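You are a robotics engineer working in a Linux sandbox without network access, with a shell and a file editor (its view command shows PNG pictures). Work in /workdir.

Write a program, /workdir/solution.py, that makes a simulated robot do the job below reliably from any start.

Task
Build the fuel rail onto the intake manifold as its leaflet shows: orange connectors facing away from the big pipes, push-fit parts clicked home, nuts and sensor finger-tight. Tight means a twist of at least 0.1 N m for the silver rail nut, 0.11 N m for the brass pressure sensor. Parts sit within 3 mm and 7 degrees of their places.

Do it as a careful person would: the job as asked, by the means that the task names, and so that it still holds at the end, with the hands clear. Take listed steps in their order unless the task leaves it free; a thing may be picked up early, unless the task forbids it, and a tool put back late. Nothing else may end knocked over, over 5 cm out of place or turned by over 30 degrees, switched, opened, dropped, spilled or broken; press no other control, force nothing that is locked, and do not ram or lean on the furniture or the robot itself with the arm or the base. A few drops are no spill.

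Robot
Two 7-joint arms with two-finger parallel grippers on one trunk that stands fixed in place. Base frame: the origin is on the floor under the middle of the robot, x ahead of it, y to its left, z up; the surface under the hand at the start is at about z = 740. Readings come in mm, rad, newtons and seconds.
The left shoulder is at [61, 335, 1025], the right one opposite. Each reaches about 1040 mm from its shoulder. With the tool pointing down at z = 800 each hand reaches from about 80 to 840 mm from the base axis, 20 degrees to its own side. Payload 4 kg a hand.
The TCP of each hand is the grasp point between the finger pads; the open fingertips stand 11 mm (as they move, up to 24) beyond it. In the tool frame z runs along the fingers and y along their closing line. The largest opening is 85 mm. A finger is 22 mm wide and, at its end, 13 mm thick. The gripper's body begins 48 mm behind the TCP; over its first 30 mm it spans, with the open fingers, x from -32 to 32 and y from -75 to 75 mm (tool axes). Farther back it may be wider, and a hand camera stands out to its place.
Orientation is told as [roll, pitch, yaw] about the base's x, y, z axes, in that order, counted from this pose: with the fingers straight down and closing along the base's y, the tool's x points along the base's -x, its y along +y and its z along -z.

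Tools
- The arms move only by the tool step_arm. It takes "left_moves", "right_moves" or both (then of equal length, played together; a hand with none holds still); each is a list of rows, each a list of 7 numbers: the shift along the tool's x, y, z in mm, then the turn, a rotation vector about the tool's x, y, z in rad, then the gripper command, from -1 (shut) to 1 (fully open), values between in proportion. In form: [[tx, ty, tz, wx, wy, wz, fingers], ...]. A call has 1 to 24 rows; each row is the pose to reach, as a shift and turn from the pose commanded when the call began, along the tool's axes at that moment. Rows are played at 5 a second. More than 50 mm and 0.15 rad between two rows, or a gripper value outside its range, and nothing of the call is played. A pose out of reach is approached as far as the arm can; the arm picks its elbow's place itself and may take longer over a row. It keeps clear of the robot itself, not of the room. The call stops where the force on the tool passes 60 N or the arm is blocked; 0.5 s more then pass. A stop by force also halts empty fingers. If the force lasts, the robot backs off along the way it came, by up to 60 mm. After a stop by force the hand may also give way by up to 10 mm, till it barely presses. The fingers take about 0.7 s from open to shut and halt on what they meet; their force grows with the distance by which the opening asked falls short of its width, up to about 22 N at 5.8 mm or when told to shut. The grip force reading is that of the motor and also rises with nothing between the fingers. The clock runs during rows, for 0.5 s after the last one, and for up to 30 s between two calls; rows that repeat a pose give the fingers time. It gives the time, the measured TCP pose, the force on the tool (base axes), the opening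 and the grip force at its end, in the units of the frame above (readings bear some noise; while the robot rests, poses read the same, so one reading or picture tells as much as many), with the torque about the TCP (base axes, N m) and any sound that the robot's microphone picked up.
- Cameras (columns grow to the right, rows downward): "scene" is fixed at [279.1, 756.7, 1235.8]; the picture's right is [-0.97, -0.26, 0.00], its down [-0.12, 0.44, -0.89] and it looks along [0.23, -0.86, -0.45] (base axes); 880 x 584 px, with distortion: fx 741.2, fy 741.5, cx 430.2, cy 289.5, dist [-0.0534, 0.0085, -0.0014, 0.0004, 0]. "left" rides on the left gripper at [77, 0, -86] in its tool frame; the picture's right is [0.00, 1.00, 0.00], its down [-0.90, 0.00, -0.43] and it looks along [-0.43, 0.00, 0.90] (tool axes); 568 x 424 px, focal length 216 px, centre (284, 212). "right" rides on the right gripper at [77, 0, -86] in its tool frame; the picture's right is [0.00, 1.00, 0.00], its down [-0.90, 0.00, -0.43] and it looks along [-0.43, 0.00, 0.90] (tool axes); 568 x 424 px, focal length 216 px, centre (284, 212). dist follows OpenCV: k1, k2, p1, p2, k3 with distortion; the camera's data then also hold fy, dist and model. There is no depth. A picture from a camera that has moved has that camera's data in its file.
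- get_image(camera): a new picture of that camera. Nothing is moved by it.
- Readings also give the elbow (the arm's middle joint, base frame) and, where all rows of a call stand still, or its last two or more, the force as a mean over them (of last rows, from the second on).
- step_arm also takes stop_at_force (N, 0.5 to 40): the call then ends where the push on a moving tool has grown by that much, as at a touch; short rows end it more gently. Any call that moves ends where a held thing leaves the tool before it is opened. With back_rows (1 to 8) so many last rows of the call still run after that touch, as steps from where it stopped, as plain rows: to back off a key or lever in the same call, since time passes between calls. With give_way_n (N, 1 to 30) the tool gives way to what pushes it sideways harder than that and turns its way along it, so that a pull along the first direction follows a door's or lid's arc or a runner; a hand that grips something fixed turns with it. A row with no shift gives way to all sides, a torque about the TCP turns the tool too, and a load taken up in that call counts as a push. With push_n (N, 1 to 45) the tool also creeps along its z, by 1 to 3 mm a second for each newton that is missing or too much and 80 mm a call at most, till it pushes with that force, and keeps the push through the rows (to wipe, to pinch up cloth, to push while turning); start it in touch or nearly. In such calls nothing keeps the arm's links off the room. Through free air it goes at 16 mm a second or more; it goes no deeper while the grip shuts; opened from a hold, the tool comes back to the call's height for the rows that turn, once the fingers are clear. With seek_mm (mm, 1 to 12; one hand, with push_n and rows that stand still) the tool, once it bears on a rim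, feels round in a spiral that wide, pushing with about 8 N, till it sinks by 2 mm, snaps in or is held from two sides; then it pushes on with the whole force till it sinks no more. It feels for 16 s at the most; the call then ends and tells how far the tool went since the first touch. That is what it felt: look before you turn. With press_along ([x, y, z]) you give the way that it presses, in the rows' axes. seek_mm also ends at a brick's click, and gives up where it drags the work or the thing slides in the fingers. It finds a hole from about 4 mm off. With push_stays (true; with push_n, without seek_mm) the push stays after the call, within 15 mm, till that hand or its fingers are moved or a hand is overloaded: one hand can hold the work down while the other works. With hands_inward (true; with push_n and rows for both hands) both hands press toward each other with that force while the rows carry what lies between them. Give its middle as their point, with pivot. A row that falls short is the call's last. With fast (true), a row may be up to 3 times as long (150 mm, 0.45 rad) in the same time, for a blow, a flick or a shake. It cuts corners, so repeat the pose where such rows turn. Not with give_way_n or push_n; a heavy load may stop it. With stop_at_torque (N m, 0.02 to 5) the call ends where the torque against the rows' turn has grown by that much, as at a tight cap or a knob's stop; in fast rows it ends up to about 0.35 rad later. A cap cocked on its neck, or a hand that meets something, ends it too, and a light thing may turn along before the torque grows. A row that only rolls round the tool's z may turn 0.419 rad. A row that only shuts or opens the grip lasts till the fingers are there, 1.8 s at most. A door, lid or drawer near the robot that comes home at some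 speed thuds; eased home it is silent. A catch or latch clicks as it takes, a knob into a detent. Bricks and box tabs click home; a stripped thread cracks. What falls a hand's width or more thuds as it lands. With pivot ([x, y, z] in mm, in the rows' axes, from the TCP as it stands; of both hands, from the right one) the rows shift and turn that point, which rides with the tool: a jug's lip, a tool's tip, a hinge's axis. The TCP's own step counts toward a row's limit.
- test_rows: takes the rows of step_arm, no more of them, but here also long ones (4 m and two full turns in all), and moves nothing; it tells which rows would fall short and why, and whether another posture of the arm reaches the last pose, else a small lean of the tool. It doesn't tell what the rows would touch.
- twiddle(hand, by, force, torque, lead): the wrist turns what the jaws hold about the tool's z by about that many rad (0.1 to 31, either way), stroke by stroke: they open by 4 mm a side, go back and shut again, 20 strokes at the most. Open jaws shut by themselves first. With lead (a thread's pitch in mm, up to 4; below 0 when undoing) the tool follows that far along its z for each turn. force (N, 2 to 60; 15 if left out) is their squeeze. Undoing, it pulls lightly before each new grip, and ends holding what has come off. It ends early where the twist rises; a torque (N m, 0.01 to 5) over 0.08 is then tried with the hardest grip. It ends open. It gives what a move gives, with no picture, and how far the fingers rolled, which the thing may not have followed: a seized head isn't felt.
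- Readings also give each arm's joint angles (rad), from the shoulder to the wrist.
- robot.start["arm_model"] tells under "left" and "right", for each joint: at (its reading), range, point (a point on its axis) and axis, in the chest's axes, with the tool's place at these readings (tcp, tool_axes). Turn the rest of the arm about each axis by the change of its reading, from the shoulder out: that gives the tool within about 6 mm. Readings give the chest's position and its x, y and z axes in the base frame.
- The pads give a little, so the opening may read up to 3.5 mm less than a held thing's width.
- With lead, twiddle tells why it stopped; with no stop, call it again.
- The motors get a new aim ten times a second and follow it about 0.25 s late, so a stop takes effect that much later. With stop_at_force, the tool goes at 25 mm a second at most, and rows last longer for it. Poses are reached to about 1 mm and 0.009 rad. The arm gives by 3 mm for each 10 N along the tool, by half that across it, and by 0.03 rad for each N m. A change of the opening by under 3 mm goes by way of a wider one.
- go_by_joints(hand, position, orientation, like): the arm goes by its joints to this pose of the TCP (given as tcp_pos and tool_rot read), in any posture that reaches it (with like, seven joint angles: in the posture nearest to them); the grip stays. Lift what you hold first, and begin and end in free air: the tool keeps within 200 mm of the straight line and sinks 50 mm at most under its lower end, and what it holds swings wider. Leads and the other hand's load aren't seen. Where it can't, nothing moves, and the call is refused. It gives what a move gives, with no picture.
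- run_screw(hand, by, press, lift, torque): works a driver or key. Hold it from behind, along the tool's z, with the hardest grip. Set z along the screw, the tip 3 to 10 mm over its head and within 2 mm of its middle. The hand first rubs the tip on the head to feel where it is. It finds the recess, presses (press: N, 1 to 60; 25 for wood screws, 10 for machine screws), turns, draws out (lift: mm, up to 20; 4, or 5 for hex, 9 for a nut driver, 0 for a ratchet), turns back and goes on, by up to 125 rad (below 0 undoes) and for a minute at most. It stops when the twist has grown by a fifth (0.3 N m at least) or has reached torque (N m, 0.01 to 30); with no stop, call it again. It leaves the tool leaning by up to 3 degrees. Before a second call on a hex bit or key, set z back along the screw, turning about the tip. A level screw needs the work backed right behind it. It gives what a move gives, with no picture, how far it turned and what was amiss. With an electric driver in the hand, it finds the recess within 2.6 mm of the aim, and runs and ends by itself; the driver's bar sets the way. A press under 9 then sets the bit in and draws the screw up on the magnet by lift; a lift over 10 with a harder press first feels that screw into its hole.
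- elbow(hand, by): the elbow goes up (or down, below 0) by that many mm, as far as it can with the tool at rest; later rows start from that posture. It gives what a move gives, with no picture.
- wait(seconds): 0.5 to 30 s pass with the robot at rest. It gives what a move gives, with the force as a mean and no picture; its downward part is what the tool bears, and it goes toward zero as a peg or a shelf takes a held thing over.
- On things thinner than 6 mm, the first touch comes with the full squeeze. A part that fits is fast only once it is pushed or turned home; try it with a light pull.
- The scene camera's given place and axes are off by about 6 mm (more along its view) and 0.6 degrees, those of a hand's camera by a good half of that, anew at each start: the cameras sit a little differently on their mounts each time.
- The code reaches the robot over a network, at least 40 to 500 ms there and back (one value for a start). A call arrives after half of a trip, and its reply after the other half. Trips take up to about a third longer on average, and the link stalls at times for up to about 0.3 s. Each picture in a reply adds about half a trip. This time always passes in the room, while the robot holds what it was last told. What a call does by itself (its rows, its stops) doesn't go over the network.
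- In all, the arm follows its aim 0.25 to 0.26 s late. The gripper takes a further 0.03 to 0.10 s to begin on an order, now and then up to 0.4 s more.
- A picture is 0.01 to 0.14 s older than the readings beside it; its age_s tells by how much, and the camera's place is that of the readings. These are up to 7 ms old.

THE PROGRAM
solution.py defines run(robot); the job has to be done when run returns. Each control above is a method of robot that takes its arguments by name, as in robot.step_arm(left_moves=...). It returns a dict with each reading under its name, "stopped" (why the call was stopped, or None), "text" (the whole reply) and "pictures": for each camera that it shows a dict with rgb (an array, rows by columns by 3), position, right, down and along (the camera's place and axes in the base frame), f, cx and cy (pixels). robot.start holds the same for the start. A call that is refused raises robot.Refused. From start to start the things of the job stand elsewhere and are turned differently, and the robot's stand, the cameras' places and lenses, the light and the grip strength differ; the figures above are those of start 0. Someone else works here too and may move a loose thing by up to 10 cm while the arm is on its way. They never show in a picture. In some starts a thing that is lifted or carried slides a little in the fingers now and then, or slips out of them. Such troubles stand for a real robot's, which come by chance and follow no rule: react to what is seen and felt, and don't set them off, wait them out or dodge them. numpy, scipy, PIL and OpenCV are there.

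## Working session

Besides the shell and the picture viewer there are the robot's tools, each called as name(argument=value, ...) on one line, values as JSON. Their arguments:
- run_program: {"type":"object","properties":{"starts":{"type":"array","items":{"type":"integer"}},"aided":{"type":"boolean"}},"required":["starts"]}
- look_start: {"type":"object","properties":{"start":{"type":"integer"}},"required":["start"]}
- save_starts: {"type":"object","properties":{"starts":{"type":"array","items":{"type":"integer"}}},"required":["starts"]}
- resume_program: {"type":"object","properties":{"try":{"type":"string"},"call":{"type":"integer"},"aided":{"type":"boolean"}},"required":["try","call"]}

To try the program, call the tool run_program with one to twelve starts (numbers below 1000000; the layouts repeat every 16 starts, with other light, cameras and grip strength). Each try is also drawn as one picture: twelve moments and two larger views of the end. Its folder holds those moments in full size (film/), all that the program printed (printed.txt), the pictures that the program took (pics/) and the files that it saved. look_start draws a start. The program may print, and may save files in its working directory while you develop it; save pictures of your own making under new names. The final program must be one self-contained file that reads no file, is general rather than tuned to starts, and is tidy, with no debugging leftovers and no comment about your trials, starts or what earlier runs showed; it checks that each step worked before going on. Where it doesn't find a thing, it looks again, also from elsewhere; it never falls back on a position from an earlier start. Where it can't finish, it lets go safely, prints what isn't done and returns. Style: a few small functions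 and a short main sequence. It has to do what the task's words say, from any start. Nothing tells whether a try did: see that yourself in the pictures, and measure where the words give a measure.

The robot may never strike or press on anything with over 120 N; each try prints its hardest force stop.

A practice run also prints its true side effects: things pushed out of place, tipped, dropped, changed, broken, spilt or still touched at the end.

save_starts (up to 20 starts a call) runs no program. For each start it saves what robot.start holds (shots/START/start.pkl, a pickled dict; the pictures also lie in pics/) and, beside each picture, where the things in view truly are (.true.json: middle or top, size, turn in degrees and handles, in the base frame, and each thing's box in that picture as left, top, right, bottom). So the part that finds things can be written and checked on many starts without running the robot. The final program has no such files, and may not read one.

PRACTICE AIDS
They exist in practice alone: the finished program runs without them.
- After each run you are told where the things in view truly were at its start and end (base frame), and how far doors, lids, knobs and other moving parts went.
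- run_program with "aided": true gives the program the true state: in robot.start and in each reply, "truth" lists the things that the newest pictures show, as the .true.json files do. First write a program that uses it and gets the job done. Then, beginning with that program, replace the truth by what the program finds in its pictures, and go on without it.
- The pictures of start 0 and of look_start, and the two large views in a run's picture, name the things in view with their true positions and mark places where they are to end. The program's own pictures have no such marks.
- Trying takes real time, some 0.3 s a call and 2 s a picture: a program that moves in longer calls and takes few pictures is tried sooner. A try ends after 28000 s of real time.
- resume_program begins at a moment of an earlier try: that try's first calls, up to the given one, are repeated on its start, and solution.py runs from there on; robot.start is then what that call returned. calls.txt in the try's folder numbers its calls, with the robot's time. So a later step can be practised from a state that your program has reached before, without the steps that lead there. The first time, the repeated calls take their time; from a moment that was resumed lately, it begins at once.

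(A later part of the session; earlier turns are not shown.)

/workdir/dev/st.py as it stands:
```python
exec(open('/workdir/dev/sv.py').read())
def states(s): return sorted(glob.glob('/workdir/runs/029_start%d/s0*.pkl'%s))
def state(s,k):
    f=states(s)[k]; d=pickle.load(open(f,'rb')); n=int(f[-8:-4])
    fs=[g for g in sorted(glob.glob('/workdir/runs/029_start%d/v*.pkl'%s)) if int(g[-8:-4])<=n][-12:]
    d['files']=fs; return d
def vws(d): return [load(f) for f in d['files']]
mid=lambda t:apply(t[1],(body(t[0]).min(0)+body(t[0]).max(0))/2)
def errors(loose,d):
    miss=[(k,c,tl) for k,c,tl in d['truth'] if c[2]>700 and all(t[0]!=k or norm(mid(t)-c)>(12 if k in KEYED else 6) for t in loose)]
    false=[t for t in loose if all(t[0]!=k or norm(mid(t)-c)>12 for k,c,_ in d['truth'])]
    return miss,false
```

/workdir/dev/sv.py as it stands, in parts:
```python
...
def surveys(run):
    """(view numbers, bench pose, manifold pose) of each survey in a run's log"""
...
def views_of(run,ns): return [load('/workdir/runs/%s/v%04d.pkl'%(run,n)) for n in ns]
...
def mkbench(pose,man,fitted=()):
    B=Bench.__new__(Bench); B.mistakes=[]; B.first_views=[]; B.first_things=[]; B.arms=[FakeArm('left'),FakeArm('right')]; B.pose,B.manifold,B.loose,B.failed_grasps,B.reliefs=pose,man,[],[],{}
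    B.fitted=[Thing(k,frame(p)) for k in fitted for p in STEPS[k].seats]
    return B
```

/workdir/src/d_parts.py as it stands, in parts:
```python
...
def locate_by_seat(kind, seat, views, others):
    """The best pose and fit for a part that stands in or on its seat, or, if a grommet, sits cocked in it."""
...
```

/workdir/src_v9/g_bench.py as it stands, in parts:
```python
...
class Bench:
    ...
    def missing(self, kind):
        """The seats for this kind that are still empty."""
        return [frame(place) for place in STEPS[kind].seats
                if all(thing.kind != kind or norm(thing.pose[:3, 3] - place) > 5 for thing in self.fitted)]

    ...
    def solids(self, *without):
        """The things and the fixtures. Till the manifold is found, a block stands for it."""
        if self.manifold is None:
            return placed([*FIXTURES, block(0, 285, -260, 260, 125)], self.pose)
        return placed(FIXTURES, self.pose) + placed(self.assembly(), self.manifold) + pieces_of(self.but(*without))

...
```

```bash
cd /workdir && ls runs | tail -30 && ./lg.sh 030_start87 1 260 | grep -n -i -E "twid|tight|nut|TROUBLE" | head -60; cat lg.sh sm.sh; cat src/dev_log.py
```

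```text
028_start77
028_start79
028_start81
028_start82
028_start88
028_start92
029_start0
029_start1
029_start12
029_start13
029_start14
029_start15
029_start2
029_start3
029_start5
029_start6
029_start8
029_start9
030_start69
030_start78
030_start80
030_start83
030_start84
030_start86
030_start87
030_start89
030_start90
030_start91
030_start93
030_start95
88: candidate nut [-4.5 -208.9 0.2] tilt 0.0 yaw 145.5 0.708
89: candidate nut [-105.8 129.8 0.1] tilt 0.0 yaw 159.1 0.546
90: found nut 0.708
91: found nut 0.546
107: nut [480.7 -258.7 740.2] tilt 0.0 yaw 145.4 
108: nut [379.8 80.2 740.0] tilt 0.0 yaw 159.0 
439: neighbour nut [379.8 80.2 740.0] tilt 0.0 yaw 159.0 -> [379.1 80.5 739.9] tilt 0.0 yaw -52.2 0.535
664:EXAMINE nut [379.1 80.5 739.9] tilt 0.0 yaw -52.2 -> [379.6 80.2 740.1] tilt 0.0 yaw 150.3 0.605
666:TAKE nut right 15 lean 0.008 0.11 T 0.0 [600.9 -129.7 849.0] tilt 0.1 yaw 103.1
696:CHECK nut 1 [-0.1 -0.0 -0.9] tilt 0.2 yaw 0.0 0.39 0
697:TROUBLE the nut is not home
736: candidate nut [-4.5 -208.7 0.4] tilt 0.0 yaw 141.7 0.723
737: found nut 0.823
743: nut [480.7 -258.5 740.3] tilt 0.0 yaw 141.6 
744: nut [600.8 -129.6 848.0] tilt 0.2 yaw 103.1
752:EXAMINE nut [600.8 -129.6 848.0] tilt 0.2 yaw 103.1 -> [600.9 -129.6 848.2] tilt 0.7 yaw -92.0 0.514
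753:TAKE nut right 15 lean 0.674 0.029 T 0.4 [600.9 -129.9 849.3] tilt 0.0 yaw -106.9
760:TROUBLE stopped in row 6 (right hand): the held thing left the tool
798: candidate nut [-4.7 -208.8 0.1] tilt 0.0 yaw 157.5 0.72
799: found nut 0.82
805: nut [480.5 -258.6 740.0] tilt 0.0 yaw 157.4 
806: nut [600.9 -129.6 848.2] tilt 0.7 yaw -92.0
814:EXAMINE nut [600.9 -129.6 848.2] tilt 0.7 yaw -92.0 -> [600.3 -129.8 849.7] tilt 0.9 yaw -92.1 0.59
815:TAKE nut right 15 lean 0.921 0.021 T 0.203 [600.3 -130.1 849.3] tilt 0.0 yaw -32.1
822:TROUBLE stopped in row 6 (right hand): the held thing left the tool
860: candidate nut [-4.6 -208.9 0.2] tilt 0.0 yaw 142.6 0.705
861: found nut 0.805
867: nut [480.7 -258.7 740.2] tilt 0.0 yaw 142.5 
868: nut [600.3 -129.8 849.7] tilt 0.9 yaw -92.1
876:EXAMINE nut [600.3 -129.8 849.7] tilt 0.9 yaw -92.1 -> [600.8 -130.1 847.9] tilt 1.4 yaw -92.1 0.516
877:TAKE nut right 15 lean 2.296 0.931 T 0.222 [600.8 -130.1 849.5] tilt 0.1 yaw -167.0
884:TROUBLE the nut is stuck
922: candidate nut [-4.6 -208.7 0.2] tilt 0.0 yaw 162.8 0.697
923: found nut 0.797
929: nut [480.6 -258.5 740.1] tilt 0.0 yaw 162.7 
930: nut [600.8 -130.1 847.9] tilt 1.4 yaw -92.1
938:EXAMINE nut [600.8 -130.1 847.9] tilt 1.4 yaw -92.1 -> [603.0 -130.0 848.3] tilt 0.9 yaw -91.7 0.529
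939:TAKE nut right 15 lean 0.892 0.202 T 0.575 [603.3 -130.3 849.3] tilt 0.0 yaw 118.5
946:TROUBLE stopped in row 6 (right hand): the held thing left the tool
985: candidate nut [-4.5 -208.8 0.3] tilt 0.0 yaw 141.3 0.712
986: found nut 0.812
992: nut [480.7 -258.6 740.3] tilt 0.0 yaw 141.3 
993: nut [603.0 -130.0 848.3] tilt 0.9 yaw -91.7
1005:EXAMINE nut [603.0 -130.0 848.3] tilt 0.9 yaw -91.7 -> [605.6 -128.7 851.6] tilt 26.7 yaw -87.4 0.535
1006:TAKE nut right 15 lean 21.554 5.224 T 0.784 [604.7 -130.0 849.5] tilt 0.1 yaw 58.8
1013:TROUBLE stopped in row 6 (right hand): the held thing left the tool
1051: candidate nut [-4.7 -208.7 0.1] tilt 0.0 yaw 164.3 0.668
1052: found nut 0.768
1058: nut [480.5 -258.5 740.0] tilt 0.0 yaw 164.2 
1059: nut [605.6 -128.7 851.6] tilt 26.7 yaw -87.4
1067:EXAMINE nut [480.5 -258.5 740.0] tilt 0.0 yaw 164.2 -> [480.5 -258.7 739.9] tilt 0.0 yaw 0.0 0.575
1068:TAKE nut right 15 lean 0.01 0.027 T 0.0 [604.3 -130.5 849.2] tilt 0.0 yaw 88.7
1104:CHECK nut 1 [0.1 0.0 -0.5] tilt 0.4 yaw 0.0 0.194 0
1112:CHECK nut 3 [0.1 0.1 10.6] tilt 1.3 yaw 0.2 0.452 0
1113:TROUBLE the nut is not home
1156: nut [604.0 -130.3 859.8] tilt 1.1 yaw 88.8 
1157: nut [605.6 -128.7 851.6] tilt 26.7 yaw -87.4
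1165:EXAMINE nut [604.0 -130.3 859.8] tilt 1.1 yaw 88.8 -> [604.1 -130.3 860.7] tilt 0.3 yaw -91.2 0.586
1166: neighbour nut [605.6 -128.7 851.6] tilt 26.7 yaw -87.4 -> [604.1 -130.3 860.7] tilt 0.3 yaw -91.3 0.593
1167:TAKE nut right 15 lean 0.624 0.253 T 1.527 [604.2 -130.5 849.6] tilt 0.1 yaw 43.7
#!/bin/bash
# lg.sh RUN_startN [from] [width]: compact log
tail -n +${2:-1} runs/$1/log.txt | sed -E "s/; the commanded pose[^\"']*//g; s/stopped in row ([0-9]+) \((left|right) hand\): the force on the tool changed by as much as was asked/STOP\1/; s/, 'stopped in row.*//; s/'stopped': //; s/ Mz -?0\.0[012]? / /; s/F \[-?[01]\.[0-9], -?[01]\.[0-9], -?[01]\.[0-9]\]//; s/, /,/g; s/  +/ /g" | cut -c1-${3:-260}
#!/bin/bash
# sm.sh RUN_startN: the story of a try
sed -E "s/^  (#[0-9]+) .*'heard': '([^']*)'.*/HEARD \1 \2/" runs/$1/log.txt | grep -E "^(TROUBLE|PRESS|  press|HEARD|CHECK|  tight|ASIDE|  push|TAKE|EXAMINE|SURVEY|UNWIND|CYCLE|DROPPED|MISSED|FALSE|NOWAY|LANDED|WANTED|CRASH)" | cut -c1-${2:-130}
import pickle, time
J7=[0]; LOG=open('log.txt','w',buffering=1); JOINTS=open('joints.txt','w',buffering=1); CALLS=[0]; TAG=['']
def log(*a): print(*[np.round(x,2).tolist() if isinstance(x,np.ndarray) else round(float(x),3) if isinstance(x,(float,np.floating)) else x for x in a],file=LOG)
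def pstr(T): return '[%.1f %.1f %.1f] tilt %.1f yaw %.1f'%(*T[:3,3],np.degrees(tilt(T)),np.degrees(np.arctan2(T[1,0],T[0,0])))
def log_reply(s,r):
    k=s.side+'_'; CALLS[0]+=1
    ex={a:b for a,b in r.items() if not(a.startswith(('stopped in','left_','right_','chest')) or 'joints allow' in a or a in('text','pictures','truth','t','arm_model')) and b is not None}
    t=tool_terms(s.pose)
    log('  #%d'%(CALLS[0]-2),s.side[0],r['t'],'[%.1f %.1f %.1f] h%.2f'%tuple(t[:4]),'l%.2f,%.2f'%tuple(t[4:]) if norm(t[4:])>.015 else '','w',s.width,'F',r[k+'contact_force'],*(('M',r[k+'moment']) if J7[0] else ('Mz',r[k+'moment'][2])),ex or '')
    print(CALLS[0]-2,s.sign,*s.pose[:3].ravel().round(3),*r[k+'joint angles'],*r[k+'elbow'],file=JOINTS)
def log_view(s,pic):
    CALLS[0]+=1
    pickle.dump(dict(pic=pic,pose=s.pose,w=s.width,mount=s.mount,side=s.side),open('v%04d.pkl'%(CALLS[0]-2),'wb'))
    log('  #%d'%(CALLS[0]-2),'look',s.side[0])
```

```bash
cd /workdir; cp -r src src_v9c; ./lg.sh 030_start87 664 240 | head -36; for s in 030_start69 030_start78; do ./lg.sh $s 1 240 | grep -B12 -A4 "tight at" | head -60; done
```

```text
EXAMINE nut [379.1 80.5 739.9] tilt 0.0 yaw -52.2 -> [379.6 80.2 740.1] tilt 0.0 yaw 150.3 0.605
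 neighbour sensor [378.5 113.0 739.8] tilt 0.0 yaw 0.0 -> [378.6 113.2 739.9] tilt 0.0 yaw 117.1 0.579
TAKE nut right 15 lean 0.008 0.11 T 0.0 [600.9 -129.7 849.0] tilt 0.1 yaw 103.1
 #472 r 1035.5 [383.7 109.9 819.8] h1.42 w 22.4 
 #473 r 1037.4 [379.0 79.9 812.8] h1.24 w 22.4 
 #474 r 1040.0 [379.5 80.7 775.4] h1.24 w 22.4 Mz -0.03 
 #475 r 1041.6 [380.0 80.4 767.1] h1.24 w 22.4 Mz -0.05 
 #476 r 1042.8 [380.1 80.4 767.4] h1.24 w 15.0 Mz -0.03 
 #477 r 1045.0 [379.8 79.8 797.5] h1.24 w 15.0 
 #478 r 1047.7 [445.5 80.2 807.6] h1.24 w 15.0 Mz -0.03 
 #479 r 1052.4 [600.3 -130.9 900.8] h0.42 w 15.0 
 #480 look r
 inhand [-0.08,-0.03,-0.09] [0.0,1.98,0.0] 0.603
 manifold [-0.04,0.17,-0.15] -2.545 0.744
 #481 r 1054.4 [601.4 -130.4 895.3] h0.42 w 15.0 Mz -0.04 
 #482 r 1057.1 [601.2 -129.8 884.3] h0.42 w 15.0 Mz -0.06 {"STOP9's line,as far along as the tool got"}
 peck [0,0] 8.04 [0.11,-0.13]
 #483 r 1058.3 [601.2 -130.0 884.2] h0.42 w 23.4 
 #484 r 1059.3 [600.5 -129.0 885.0] h0.35 w 23.4 
 #485 r 1120.4 [600.3 -130.2 882.4] h-2.96 w 23.5 {'fingers rolled': 15.882,'strokes': 6}
 #486 r 1126.0 [600.5 -129.8 879.5] h0.10 w 23.5 
 #487 r 1127.2 [600.3 -129.4 879.5] h0.36 w 23.5 
 #488 r 1188.6 [599.8 -130.1 876.6] h-2.95 w 21.6 {'fingers rolled': 15.882,'strokes': 6}
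 #489 r 1194.2 [600.4 -129.2 879.7] h0.11 w 21.6 
 #490 r 1195.5 [601.1 -130.0 879.3] h0.36 w 21.6 
 #491 r 1271.2 [600.3 -130.4 879.0] h-2.43 w 21.6 {'fingers rolled': 9.704,'strokes': 11}
 #492 r 1276.5 [600.5 -130.2 879.2] h0.36 w 21.6 
 #493 r 1339.3 [600.5 -130.4 880.3] h-1.39 w 23.4 {'fingers rolled': 7.662,'strokes': 8}
 #494 r 1340.4 [600.5 -130.5 880.2] h-1.39 w 23.4 
 #495 r 1342.6 [600.5 -131.1 915.5] h-1.39 w 23.4 
 #496 look r
 manifold [-0.17,-0.06,0.01] 1.122 0.761
CHECK nut 1 [-0.1 -0.0 -0.9] tilt 0.2 yaw 0.0 0.39 0
TROUBLE the nut is not home
 #497 r 1344.9 [600.5 -131.2 914.9] h-1.39 w 31.3 
 #498 r 1347.1 [600.4 -131.6 949.8] h-1.39 w 31.3 
 #566 r 1434.7 [539.6 -44.1 895.4] h0.46 w 12.9 
 #567 r 1437.2 [540.1 -43.4 883.2] h0.46 w 12.9 {"STOP9's line,as far along as the tool got"}
 peck [0,0] 7.249 [0.32,-0.03]
 #568 r 1438.3 [540.1 -43.4 883.2] h0.46 w 23.3 Mz 0.05 
 #569 r 1439.2 [540.0 -42.7 883.4] h0.54 w 23.3 
 #570 r 1500.1 [539.7 -43.4 880.3] h-2.78 w 21.4 {'fingers rolled': 15.882,'strokes': 6}
 #571 r 1505.6 [539.7 -43.2 879.0] h0.29 w 21.4 
 #572 r 1506.7 [539.8 -43.2 878.4] h0.54 w 21.4 
 #573 r 1567.6 [539.8 -43.5 877.0] h-2.79 w 21.4 {'fingers rolled': 15.882,'strokes': 6}
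 #574 r 1573.1 [540.5 -42.6 878.8] h0.29 w 21.4 Mz 0.03 
 #575 r 1574.2 [540.3 -43.1 879.0] h0.54 w 21.4 
 #576 r 1603.8 [540.3 -43.2 877.7] h-2.26 w 20.8 {'the twist at the wrist rose to the torque asked for','fingers rolled': 5.882,'strokes': 4}
 tight at 2.167
 #577 r 1605.2 [540.3 -43.3 877.7] h-2.26 w 23.0 
 #578 r 1607.3 [540.9 -43.1 913.1] h-2.26 w 23.0 
 #579 look r
 manifold [0.71,-0.11,-0.2] 2.662 0.614
--
 #602 l 1666.1 [541.7 147.9 896.2] h-0.50 w 14.6 
 #603 l 1668.7 [541.0 148.1 883.8] h-0.49 w 14.6 Mz 0.03 {"STOP10's line,as far along as the tool got"}
 peck [0,0] 7.581 [0.52,0.64]
 #604 l 1669.8 [540.9 147.2 883.8] h-0.49 w 22.8 
 #605 l 1670.7 [539.7 146.3 883.6] h-0.37 w 22.8 
 #606 l 1732.1 [540.5 148.5 880.8] h2.40 w 21.4 Mz -0.04 {'fingers rolled': 16.057,'strokes': 6}
 #607 l 1737.7 [540.1 147.5 879.9] h-0.87 w 21.4 Mz 0.05 
 #608 l 1739.2 [540.2 148.0 879.0] h-0.37 w 21.4 Mz 0.03 
 #609 l 1800.3 [540.2 148.5 876.9] h2.41 w 23.0 Mz 0.03 {'fingers rolled': 16.057,'strokes': 6}
 #610 l 1805.8 [539.7 146.4 879.7] h-0.76 w 23.0 
 #611 l 1807.1 [540.9 146.8 879.2] h-0.36 w 23.0 
 #612 l 1837.2 [539.8 148.2 878.9] h-2.54 w 22.1 Mz -0.04 {'the twist at the wrist rose to the torque asked for','fingers rolled': 5.969,'strokes': 4}
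 tight at 2.54
 #613 l 1838.1 [539.7 148.2 878.8] h-2.54 w 22.1 
 #614 l 1840.2 [540.3 148.8 913.7] h-2.54 w 22.1 
 #615 look l
 manifold [-0.18,-0.11,-0.03] 0.893 0.63
--
 #657 look l
 inhand [-0.31,0.01,2.56] [0.09,4.43,-0.0] 0.521
 manifold [0.09,0.03,0.15] 0.591 0.571
 #658 l 1948.2 [508.5 16.2 899.7] h-0.72 l0.06,-0.05 w 25.1 
 #659 l 1950.4 [508.3 15.7 889.5] h-0.72 l0.06,-0.05 w 25.1 {"STOP8's line,as far along as the tool got"}
 peck [0,0] 1.975 [0.39,-0.15]
 #660 l 1951.5 [508.3 15.7 889.5] h-0.72 l0.06,-0.05 w 32.9 Mz 0.03 
 #661 l 1952.6 [506.7 17.3 888.3] h-0.62 w 32.9 
 #662 l 2015.7 [506.9 16.9 885.0] h2.34 w 37.8 {'fingers rolled': 15.882,'strokes': 6}
 #663 l 2021.2 [505.8 17.4 887.2] h-0.87 w 37.8 
 #664 l 2022.3 [506.4 16.6 888.3] h-0.62 w 37.8 Mz 0.03 
 #665 l 2065.4 [506.6 17.0 887.6] h-2.52 w 37.8 {'the twist at the wrist rose to the torque asked for','fingers rolled': 8.936,'strokes': 5}
 tight at 2.711
 #666 l 2066.5 [506.6 17.0 887.5] h-2.52 w 32.7 Mz 0.03 
 #667 l 2068.8 [506.9 16.2 923.4] h-2.52 w 32.7 Mz -0.03 
 #668 look l
 manifold [0.24,-0.14,0.13] -0.861 0.587
 #489 r 1158.4 [481.5 -137.0 892.9] h0.32 w 12.7 
 #490 r 1161.1 [481.4 -137.0 883.2] h0.32 w 12.7 Mz -0.03 {"STOP9's line,as far along as the tool got"}
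 peck [0,0] 7.638 [-0.61,-0.06]
 #491 r 1162.5 [481.4 -137.0 883.2] h0.32 w 23.0 
 #492 r 1163.6 [481.5 -136.8 883.4] h0.43 w 23.0 Mz 0.03 
 #493 r 1225.7 [481.7 -137.0 880.2] h3.03 w 21.2 {'fingers rolled': 16.232,'strokes': 6}
 #494 r 1231.4 [482.2 -137.2 879.7] h-0.20 w 21.2 
 #495 r 1233.4 [480.7 -137.1 879.9] h0.43 w 21.2 Mz 0.03 
 #496 r 1294.8 [481.7 -136.9 877.6] h3.05 w 23.0 {'fingers rolled': 16.232,'strokes': 6}
 #497 r 1300.5 [480.1 -137.3 879.2] h-0.20 w 23.0 
 #498 r 1302.4 [481.6 -136.6 879.0] h0.43 w 23.0 Mz -0.03 
 #499 r 1331.6 [481.3 -136.9 878.0] h-1.08 w 21.2 {'the twist at the wrist rose to the torque asked for','fingers rolled': 5.236,'strokes': 4}
 tight at 1.658
 #500 r 1333.3 [481.3 -136.9 878.0] h-1.08 w 23.4 
 #501 r 1335.6 [481.6 -136.9 913.7] h-1.08 w 23.4 
 #502 look r
 manifold [0.01,0.04,-0.04] 0.76 0.774
--
 #517 r 1372.7 [487.9 54.6 894.6] h0.69 w 14.7 
 #518 r 1375.4 [487.7 54.2 883.8] h0.69 w 14.7 Mz -0.03 {"STOP9's line,as far along as the tool got"}
 peck [0,0] 7.495 [0.14,-0.09]
 #519 r 1376.7 [488.5 54.7 883.7] h0.69 w 22.8 
 #520 r 1377.8 [488.5 54.9 883.9] h0.73 w 22.8 
 #521 r 1438.7 [489.1 54.9 881.6] h-2.58 w 23.3 {'fingers rolled': 15.882,'strokes': 6}
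 #522 r 1444.5 [487.6 54.3 878.5] h0.48 w 23.3 Mz 0.06 
 #523 r 1445.8 [487.8 55.2 878.7] h0.73 w 23.3 
 #524 r 1507.0 [488.7 54.6 877.2] h-2.58 w 21.0 Mz -0.04 {'fingers rolled': 15.882,'strokes': 6}
 #525 r 1512.8 [487.1 54.8 879.0] h0.48 w 21.0 
 #526 r 1515.0 [487.5 54.2 879.0] h0.73 w 21.0 
 #527 r 1545.3 [488.8 54.7 879.3] h-1.33 w 21.0 {'the twist at the wrist rose to the torque asked for','fingers rolled': 5.794,'strokes': 4}
 tight at 2.98
 #528 r 1547.0 [488.8 54.7 879.3] h-1.33 w 23.2 
 #529 r 1549.3 [489.6 54.7 914.3] h-1.33 w 23.2 
 #530 look r
 manifold [0.43,0.24,-0.13] -0.352 0.743
--
 inhand [-0.05,-0.0,2.45] [-0.02,6.31,0.0] 0.659
 manifold [0.1,0.19,-0.14] 0.181 0.721
 #566 r 1632.0 [451.1 -73.7 899.6] h0.57 l0.09,0.05 w 25.1 
 #567 r 1634.5 [452.3 -73.2 889.8] h0.57 l0.10,0.06 w 24.8 F [0.7,1.1,-4.7] {"STOP7's line,as far along as the tool got"}
 peck [0,0] 2.867 [0.39,0.49]
 #568 r 1635.8 [452.3 -73.1 891.6] h0.57 l0.10,0.06 w 33.5 
 #569 r 1637.1 [450.2 -76.1 915.5] h0.59 w 33.5 
 #570 r 1639.3 [449.8 -74.2 887.6] h0.59 w 33.5 
 #571 r 1703.1 [449.6 -75.1 885.6] h-3.09 w 35.7 {'fingers rolled': 16.232,'strokes': 6}
 #572 r 1708.8 [450.1 -74.8 886.9] h-0.05 w 35.7 
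 #573 r 1710.8 [450.3 -75.3 887.3] h0.58 w 35.7 
 #574 r 1754.2 [449.6 -75.1 886.3] h-0.88 w 37.9 Mz -0.03 {'the twist at the wrist rose to the torque asked for','fingers rolled': 8.395,'strokes': 5}
 tight at 1.767
 #575 r 1755.5 [449.6 -75.1 886.2] h-0.88 w 32.9 
 #576 r 1757.9 [449.4 -74.5 921.3] h-0.88 w 32.9 Mz -0.04 
 #577 look r
 manifold [-0.21,-0.25,0.13] -1.072 0.766
```

```bash
cd /workdir && cat dev/sv.py dev/st3.py dev/st12.py dev/lib.py; ./sm.sh 030_start91 200 | sed -n '1,200p' | grep -v HEARD | tail -60
```

```text
exec(open('/workdir/dev/lib.py').read())
def P(x,y,z,deg): return frame((x,y,z),(0,0,np.radians(deg)))
def surveys(run):
    """(view numbers, bench pose, manifold pose) of each survey in a run's log"""
    out=[]; looks=[]; bench=None
    for l in open('/workdir/runs/%s/log.txt'%run):
        m=re.match(r'  #(\d+) look',l)
        if m: looks.append(int(m[1]))
        g=lambda: (lambda m:P(*map(float,m[1].split()),float(m[2])))(re.search(r'\[([-\d. ]*)\] tilt \S+ yaw (\S+)',l))
        if l.startswith('CALIBRATED'): bench=g()
        if l.startswith('SURVEY'): out.append((looks[-12:],bench,g()))
    return out
def views_of(run,ns): return [load('/workdir/runs/%s/v%04d.pkl'%(run,n)) for n in ns]
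class FakeArm(Arm):
    def __init__(s,side):
        s.side,s.sign=side,1 if side=='left' else -1
        s.shoulder=np.array([60,335*s.sign,1025]); s.home=s.pose=s.aim=tool((380,490*s.sign,1060),0); s.heard=''
def mkbench(pose,man,fitted=()):
    B=Bench.__new__(Bench); B.mistakes=[]; B.first_views=[]; B.first_things=[]; B.arms=[FakeArm('left'),FakeArm('right')]; B.pose,B.manifold,B.loose,B.failed_grasps,B.reliefs=pose,man,[],[],{}
    B.fitted=[Thing(k,frame(p)) for k in fitted for p in STEPS[k].seats]
    return B
# st3.py case... : re-find the missed kind offline, other things as the run knew them
exec(open('/workdir/dev/st.py').read())
cases=pickle.load(open('/workdir/dev/cases.pkl','rb'))
def bench_of(s,k,kind):
    d=state(s,k); d0=state(s,0); B=mkbench(d['pose'],d['man']); B.first_views=vws(d0); B.first_things=[Thing(*t) for t in d0['loose']]
    _,false=errors(d['loose'],d)
    B.loose=[Thing(*t) for t in d['loose'] if t[0] in('nut','cap') and t[0]!=kind and t[1][0,3]>d['pose'][0,3]-110 and t[1][2,3]<760 or all(t is not f for f in false)]
    return B,d
if __name__=='__main__':
  for i in map(int,sys.argv[1:]):
    s,k,kind,c,tl=cases[i]; B,d=bench_of(s,k,kind); vs=vws(d); t0=time.time()
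    print('== case',i,kind,apply(inv(B.pose),c).round(),tl,'wanted',B.wanted(kind)); n=len(B.loose)
    B.find_rail(vs) if kind=='rail' else B.find_parts(kind,vs)
    print('  ->',[(np.round(mid(t)-c,1).tolist(),round(np.degrees(tilt(t.pose)))) for t in B.loose[n:]],'%.0f s'%(time.time()-t0),flush=True)
# st12.py idx... : routes for the dropped rails (poses cached in railposes.pkl)
exec(open('/workdir/dev/st.py').read())
R=pickle.load(open('/workdir/dev/rails.pkl','rb'))
def log(*a): pass
roll=lambda p:np.degrees(np.arctan2(p[2,1],p[2,2]))
def mstr(p,mv):
    a,b=p@mv.hold,mv.goal@mv.hold
    return '%s%d %.0f>%.0f%s'%(mv.arm.side[0],mv.width,180-np.degrees(tilt(a)),180-np.degrees(tilt(b)),' T%.1f'%mv.tightness if mv.tightness>.5 else '')
def case(i):
    s,k,c,tl,oks=R[i]; f='/workdir/dev/rp%d.pkl'%i; d=state(s,k); B=mkbench(d['pose'],d['man'],('spacer','grommet','injector')[:3*FULL])
    if not os.path.exists(f):
        for kk in range(k,k+len(oks)):
            got=[t for t in state(s,kk)['loose'] if t[0]=='rail' and norm(mid(t)-c)<4]
            if got: break
        else:
            B0=mkbench(d['pose'],d['man'])
            for _ in range(3):
                B0.find_rail(vws(d)); got=B0.loose
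                if got: break
        pickle.dump(got[0][1],open(f,'wb'))
    B.loose=[Thing('rail',pickle.load(open(f,'rb')))]; return B
FULL=0
if __name__=='__main__':
  for i in map(int,sys.argv[1:]):
    B=case(i); th=B.loose[0]; t0=time.time(); r=route(B,th); p=th.pose; out=[]
    for m in r: out.append(mstr(p,m)+' -> '+pstr(inv(B.pose)@m.goal).split(' tilt')[0]+' roll %.0f yaw %.0f'%(roll(m.goal),np.degrees(np.arctan2(m.goal[1,0],m.goal[0,0])))); p=m.goal
    print(i,B.pose[:2,3].round(),pstr(inv(B.pose)@th.pose),'roll %.0f'%roll(th.pose),out or 'NONE','%.0fs'%(time.time()-t0),flush=True)
import sys,glob,re,pickle,json,time,os
os.environ['OMP_NUM_THREADS']='1'
SRC=sorted(f for f in glob.glob('/workdir/src/[a-y]_*.py'))
for f in SRC: exec(compile(open(f).read(),f,'exec'))
def log(*a): print(*[np.round(x,2).tolist() if isinstance(x,np.ndarray) else round(float(x),3) if isinstance(x,(float,np.floating)) else x for x in a])
def pstr(T): return '[%.1f %.1f %.1f] tilt %.1f yaw %.1f'%(*T[:3,3],np.degrees(tilt(T)),np.degrees(np.arctan2(T[1,0],T[0,0])))
def load(f,mount=None):
    d=pickle.load(open(f,'rb')); v=View(d['pic'],d['mount'] if mount is None else mount,placed(hand_model(d['w']),d['pose'])); v.name=f[-9:-4]; v.tool=d['pose']; v.side=d['side']; v.w=d['w']; return v
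def survey(s):
    d=glob.glob('/workdir/runs/009_start%d'%s)+glob.glob('/workdir/runs/010_start%d'%s); d=d[0]
    fs=sorted(glob.glob(d+'/v*.pkl')); M={}
    for f in fs:
        p=pickle.load(open(f,'rb')); M[p['side']]=p['mount']
    vs=[load(f,M[pickle.load(open(f,'rb'))['side']]) for f in fs]
    l=[x for x in open(d+'/log.txt') if x.startswith('mount')][-1]
    b=list(map(float,re.findall(r'\[([^\]]*)\] tilt',l)[0].split()))
    return vs,frame(b)
def truth(s):
    seen={}
    for c in ['scene','left','right']:
        for t in json.load(open(f'/workdir/shots/{s}/pics/000_{c}.true.json'))['things']: seen[(t['name'],tuple(t['centre']))]=t
    return list(seen.values())
def draw(v,items,sc=2,box=None):
    im=cv2.resize(np.ascontiguousarray(v.rgb[:,:,::-1]),None,fx=sc,fy=sc,interpolation=cv2.INTER_CUBIC)
    for pieces in items:
        e=np.vstack([outline(p,v.eye) for p in pieces])[:,:3]; e=e[~hidden(e,v.eye,pieces)]
        for u in (v.project(e)+.5)*sc-.5:
            if abs(u).max()<5000: cv2.circle(im,tuple((u*16).round().astype(int)),10,(255,0,255),-1,cv2.LINE_AA,4)
    if box is not None:
        c,r=box; c=(v.project(np.array(c,float))*sc).astype(int); r=int(r*sc)
        im=cv2.getRectSubPix(im,(2*r,2*r),(float(c[0]),float(c[1])))
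    cv2.putText(im,getattr(v,'name',''),(3,12),0,0.45,(0,255,255),1)
    return im
def sheet(ims,cols,name='s'):
    H=max(i.shape[0] for i in ims);W=max(i.shape[1] for i in ims)
    ims=[np.pad(i,((0,H-i.shape[0]),(0,W-i.shape[1]),(0,0))) for i in ims]
    while len(ims)%cols: ims.append(ims[0]*0)
    cv2.imwrite('/workdir/pics/'+name+'.png',np.vstack([np.hstack(ims[i:i+cols]) for i in range(0,len(ims),cols)]))
EXAMINE injector [434.9 278.0 744.4] tilt 0.0 yaw 60.1 -> [435.1 278.0 744.9] tilt 0.8 yaw 75.1 0.524
TAKE injector left 17 lean 0.799 0.103 T 0.0 [505.8 54.3 753.5] tilt 0.1 yaw -90.0
  push -0.269
CHECK injector 1 [-0.2 -0.1 -0.8] tilt 0.4 yaw -6.7 0.368 0
CHECK injector 3 [-0.4 -0.6 0.4] tilt 0.8 yaw -6.5 0.528 0
TROUBLE the injector is not home
SURVEY [505.5 102.6 739.9] tilt 0.1 yaw -90.1 
EXAMINE injector [504.6 55.0 754.3] tilt 1.0 yaw -96.6 -> [504.0 55.1 754.1] tilt 1.2 yaw -97.3 0.345
TAKE injector right 17 lean 1.217 0.053 T 0.2 [505.1 -41.4 753.8] tilt 0.1 yaw -90.1
  push -1.902
CHECK injector 1 [0.1 -1.1 0.3] tilt 1.0 yaw 1.9 0.365 -1
CHECK injector 3 [0.9 -0.5 0.5] tilt 0.9 yaw 0.1 0.33 -1
EXAMINE injector [452.0 357.6 747.6] tilt 89.2 yaw -101.0 -> [452.7 357.6 748.6] tilt 89.6 yaw -81.6 0.682
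TAKE injector left 17 lean 0.357 1.589 T 0.0 [337.1 80.3 747.9] tilt 90.0 yaw 90.0
EXAMINE injector [337.1 80.3 747.9] tilt 90.0 yaw 90.0 -> [337.8 80.8 747.3] tilt 89.3 yaw 123.2 0.483
TAKE injector right 17 lean 29.321 60.0 T 0.0 [434.9 278.0 756.4] tilt 0.0 yaw 60.1
TROUBLE the right hand did not get through: stopped in row 10 (right hand): the held thing left the tool; the commanded pose is now the measured one
SURVEY [505.0 102.8 740.0] tilt 0.0 yaw -90.3 
TROUBLE no injector is in sight
SURVEY [504.9 102.7 740.0] tilt 0.1 yaw -90.3 
EXAMINE injector [391.9 132.6 747.5] tilt 89.1 yaw -18.8 -> [391.7 132.4 747.4] tilt 89.5 yaw -19.2 0.501
TAKE injector left 76 lean 0.0 0.0 T 0.0 [338.0 -65.8 747.7] tilt 89.5 yaw -19.2
EXAMINE injector [338.0 -65.8 747.7] tilt 89.5 yaw -19.2 -> [349.5 -69.9 747.7] tilt 89.7 yaw -26.1 0.313
TAKE injector right 17 lean 33.092 56.629 T 0.4 [434.9 278.0 756.4] tilt 0.0 yaw -119.9
EXAMINE injector [434.9 278.0 744.4] tilt 0.0 yaw -119.9 -> [433.6 278.4 744.5] tilt 0.6 yaw 76.9 0.524
TAKE injector left 17 lean 0.596 0.07 T 0.0 [504.7 54.7 754.0] tilt 0.1 yaw -90.3
  push -1.261
CHECK injector 1 [-0.5 -0.0 -0.4] tilt 0.6 yaw -0.0 0.334 -1
CHECK injector 3 [-0.6 -0.8 0.3] tilt 0.9 yaw 1.2 0.498 -1
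EXAMINE rail [667.7 55.2 761.4] tilt 0.5 yaw -90.5 -> [667.9 55.1 761.4] tilt 0.2 yaw -90.6 0.685
TAKE rail left 20 lean 12.535 12.678 T 0.2 [505.0 102.5 840.5] tilt 0.1 yaw -90.2
TROUBLE stopped in row 7 (left hand): the held thing left the tool; the commanded pose is now the measured one
SURVEY [505.0 102.7 739.9] tilt 0.0 yaw -90.3 
EXAMINE rail [676.8 54.9 763.1] tilt 36.3 yaw -90.3 -> [676.8 54.9 763.0] tilt 36.3 yaw -90.3 0.58
TAKE rail left 20 lean 24.739 24.993 T 0.0 [665.3 100.8 763.5] tilt 36.1 yaw -89.9
TROUBLE the fingers met something beside the rail
SURVEY [504.9 102.7 740.1] tilt 0.1 yaw -90.3 
EXAMINE rail [676.7 54.9 763.0] tilt 35.9 yaw -90.3 -> [676.7 55.0 763.2] tilt 36.3 yaw -90.4 0.592
TAKE rail left 20 lean 23.952 24.203 T 0.0 [665.3 100.8 763.5] tilt 36.1 yaw -89.9
TROUBLE the fingers did not shut on the rail
SURVEY [505.0 102.7 740.1] tilt 0.1 yaw -90.3 
EXAMINE rail [677.5 54.5 762.9] tilt 36.4 yaw -90.1 -> [677.9 54.5 762.9] tilt 36.4 yaw -90.3 0.547
TAKE rail left 20 lean 10.69 10.918 T 0.573 [665.3 100.8 763.5] tilt 36.1 yaw -89.9
TROUBLE the left hand did not get through: stopped in row 6 (left hand): the held thing left the tool; the commanded pose is now the measured one
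SURVEY [504.9 102.8 740.1] tilt 0.1 yaw -90.3 
EXAMINE rail [673.7 59.0 749.2] tilt 89.6 yaw -87.5 -> [673.8 58.8 749.8] tilt 89.8 yaw -87.7 0.542
TAKE rail left 20 lean 31.209 31.396 T 0.0 [677.3 100.8 756.1] tilt 90.0 yaw -89.9
TROUBLE the fingers met something beside the rail
SURVEY [504.9 102.6 740.1] tilt 0.1 yaw -90.3 
EXAMINE rail [674.0 58.9 749.8] tilt 94.0 yaw -87.7 -> [674.2 59.0 750.0] tilt 92.8 yaw -87.5 0.347
TROUBLE no rail lies where one was seen
UNWIND left [0.278, 0.148, 0.874, 1.698, -0.113, 1.347, 0.62]
SURVEY [504.9 102.7 740.1] tilt 0.1 yaw -90.3 
EXAMINE rail [673.6 58.8 749.3] tilt 89.5 yaw -87.6 -> [674.0 58.9 749.9] tilt 89.5 yaw -87.6 0.531
TAKE rail left 20 lean 30.952 31.389 T 2.091 [665.3 100.8 756.1] tilt 90.0 yaw -89.9
TROUBLE the fingers met something beside the rail
SURVEY [504.9 102.8 740.1] tilt 0.0 yaw -90.3 
EXAMINE rail [673.6 58.7 750.1] tilt 89.9 yaw -87.6 -> [673.9 58.9 749.7] tilt 89.9 yaw -87.6 0.548
TAKE rail left 20 lean 31.371 31.41 T 4.891 [677.3 100.8 756.1] tilt 90.0 yaw -89.9
TROUBLE the fingers met something beside the rail
```

```bash
cd /workdir && cat > dev/f7.py <<'EOF'
# bare-stud and nut-on-stud fits in the surveys of some runs
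exec(open('/workdir/dev/sv.py').read())
for run,idx,fitted in [('030_start87',[1,2,3],('spacer','grommet','injector','rail')),('030_start91',[-1,-2,-3],('spacer','grommet','injector'))]:
    S=surveys(run)
    for i in idx:
        ns,pose,man=S[i]; B=mkbench(pose,man,fitted); vs=views_of(run,ns)
        print(run,i,[(lambda p,f:(round((inv(man@seat)@p)[2,3],1),round(f,2)))(*locate_by_seat('nut',man@seat,vs,B.solids())) for seat in B.missing('nut')],flush=True)
EOF
python3 dev/f7.py; for r in runs/030_start*; do echo $r $(grep -c ^SURVEY $r/log.txt) $(grep -c ^TROUBLE $r/log.txt); done; ./sm.sh 030_start91 200 | grep -n -E "HEARD|CHECK inj|TAKE inj" | head -40
```

```text
030_start87 1 [(np.float64(5.2), np.float64(0.15)), (np.float64(-0.1), np.float64(0.44))]
030_start87 2 [(np.float64(18.5), np.float64(0.11)), (np.float64(-0.6), np.float64(0.44))]
030_start87 3 [(np.float64(15.5), np.float64(0.15)), (np.float64(0.2), np.float64(0.47))]
030_start91 -1 [(np.float64(6.2), np.float64(0.15)), (np.float64(13.0), np.float64(0.14))]
030_start91 -2 [(np.float64(6.0), np.float64(0.14)), (np.float64(-0.1), np.float64(0.12))]
030_start91 -3 [(np.float64(-0.0), np.float64(0.17)), (np.float64(17.7), np.float64(0.13))]
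runs/030_start69 2 1
runs/030_start78 1 0
runs/030_start80 2 1
runs/030_start83 3 2
runs/030_start84 3 2
runs/030_start86 5 4
runs/030_start87 8 8
runs/030_start89 3 2
runs/030_start90 2 1
runs/030_start91 12 12
runs/030_start93 1 0
runs/030_start95 5 4
21:TAKE injector left 17 lean 14.836 14.803 T 0.0 [505.9 54.4 753.7] tilt 0.3 yaw -89.9
22:HEARD #221 snap
24:CHECK injector 1 [0.4 -0.7 0.9] tilt 0.8 yaw 6.9 0.492 -1
25:CHECK injector 3 [-0.3 -0.5 0.5] tilt 0.4 yaw 6.8 0.53 -1
29:TAKE injector left 17 lean 0.421 0.064 T 0.2 [505.7 150.5 753.8] tilt 0.1 yaw -90.1
30:HEARD #272 pop
31:HEARD #277 snap
33:CHECK injector 1 [-0.1 -0.9 0.7] tilt 0.9 yaw 2.1 0.56 -1
34:CHECK injector 3 [0.6 -0.6 0.4] tilt 0.8 yaw 0.4 0.529 -1
36:TAKE injector left 17 lean 0.729 1.549 T 0.0 [363.1 259.9 747.9] tilt 90.0 yaw -90.0
38:TAKE injector right 17 lean 44.396 45.0 T 0.0 [435.2 128.0 756.4] tilt 0.0 yaw 90.1
40:TAKE injector left 17 lean 1.074 0.127 T 0.0 [505.9 246.5 753.5] tilt 0.1 yaw -90.1
44:HEARD #416 snap
46:CHECK injector 1 [-0.8 -0.3 1.1] tilt 0.9 yaw 0.1 0.488 -1
47:CHECK injector 3 [-0.5 -0.2 0.8] tilt 0.5 yaw 1.2 0.476 -1
49:TAKE injector right 17 lean 0.591 1.476 T 0.0 [337.1 80.3 747.9] tilt 90.0 yaw 90.0
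51:TAKE injector right 17 lean 29.053 60.0 T 0.0 [434.9 278.0 756.4] tilt 0.0 yaw 60.1
53:TAKE injector left 17 lean 0.799 0.103 T 0.0 [505.8 54.3 753.5] tilt 0.1 yaw -90.0
54:HEARD #497 snap
56:HEARD #498 pop
57:CHECK injector 1 [-0.2 -0.1 -0.8] tilt 0.4 yaw -6.7 0.368 0
58:CHECK injector 3 [-0.4 -0.6 0.4] tilt 0.8 yaw -6.5 0.528 0
62:TAKE injector right 17 lean 1.217 0.053 T 0.2 [505.1 -41.4 753.8] tilt 0.1 yaw -90.1
63:HEARD #552 snap
64:HEARD #553 pop
65:HEARD #558 snap
67:CHECK injector 1 [0.1 -1.1 0.3] tilt 1.0 yaw 1.9 0.365 -1
68:CHECK injector 3 [0.9 -0.5 0.5] tilt 0.9 yaw 0.1 0.33 -1
70:TAKE injector left 17 lean 0.357 1.589 T 0.0 [337.1 80.3 747.9] tilt 90.0 yaw 90.0
72:TAKE injector right 17 lean 29.321 60.0 T 0.0 [434.9 278.0 756.4] tilt 0.0 yaw 60.1
78:TAKE injector left 76 lean 0.0 0.0 T 0.0 [338.0 -65.8 747.7] tilt 89.5 yaw -19.2
80:TAKE injector right 17 lean 33.092 56.629 T 0.4 [434.9 278.0 756.4] tilt 0.0 yaw -119.9
82:TAKE injector left 17 lean 0.596 0.07 T 0.0 [504.7 54.7 754.0] tilt 0.1 yaw -90.3
83:HEARD #742 snap
85:CHECK injector 1 [-0.5 -0.0 -0.4] tilt 0.6 yaw -0.0 0.334 -1
86:CHECK injector 3 [-0.6 -0.8 0.3] tilt 0.9 yaw 1.2 0.498 -1
```

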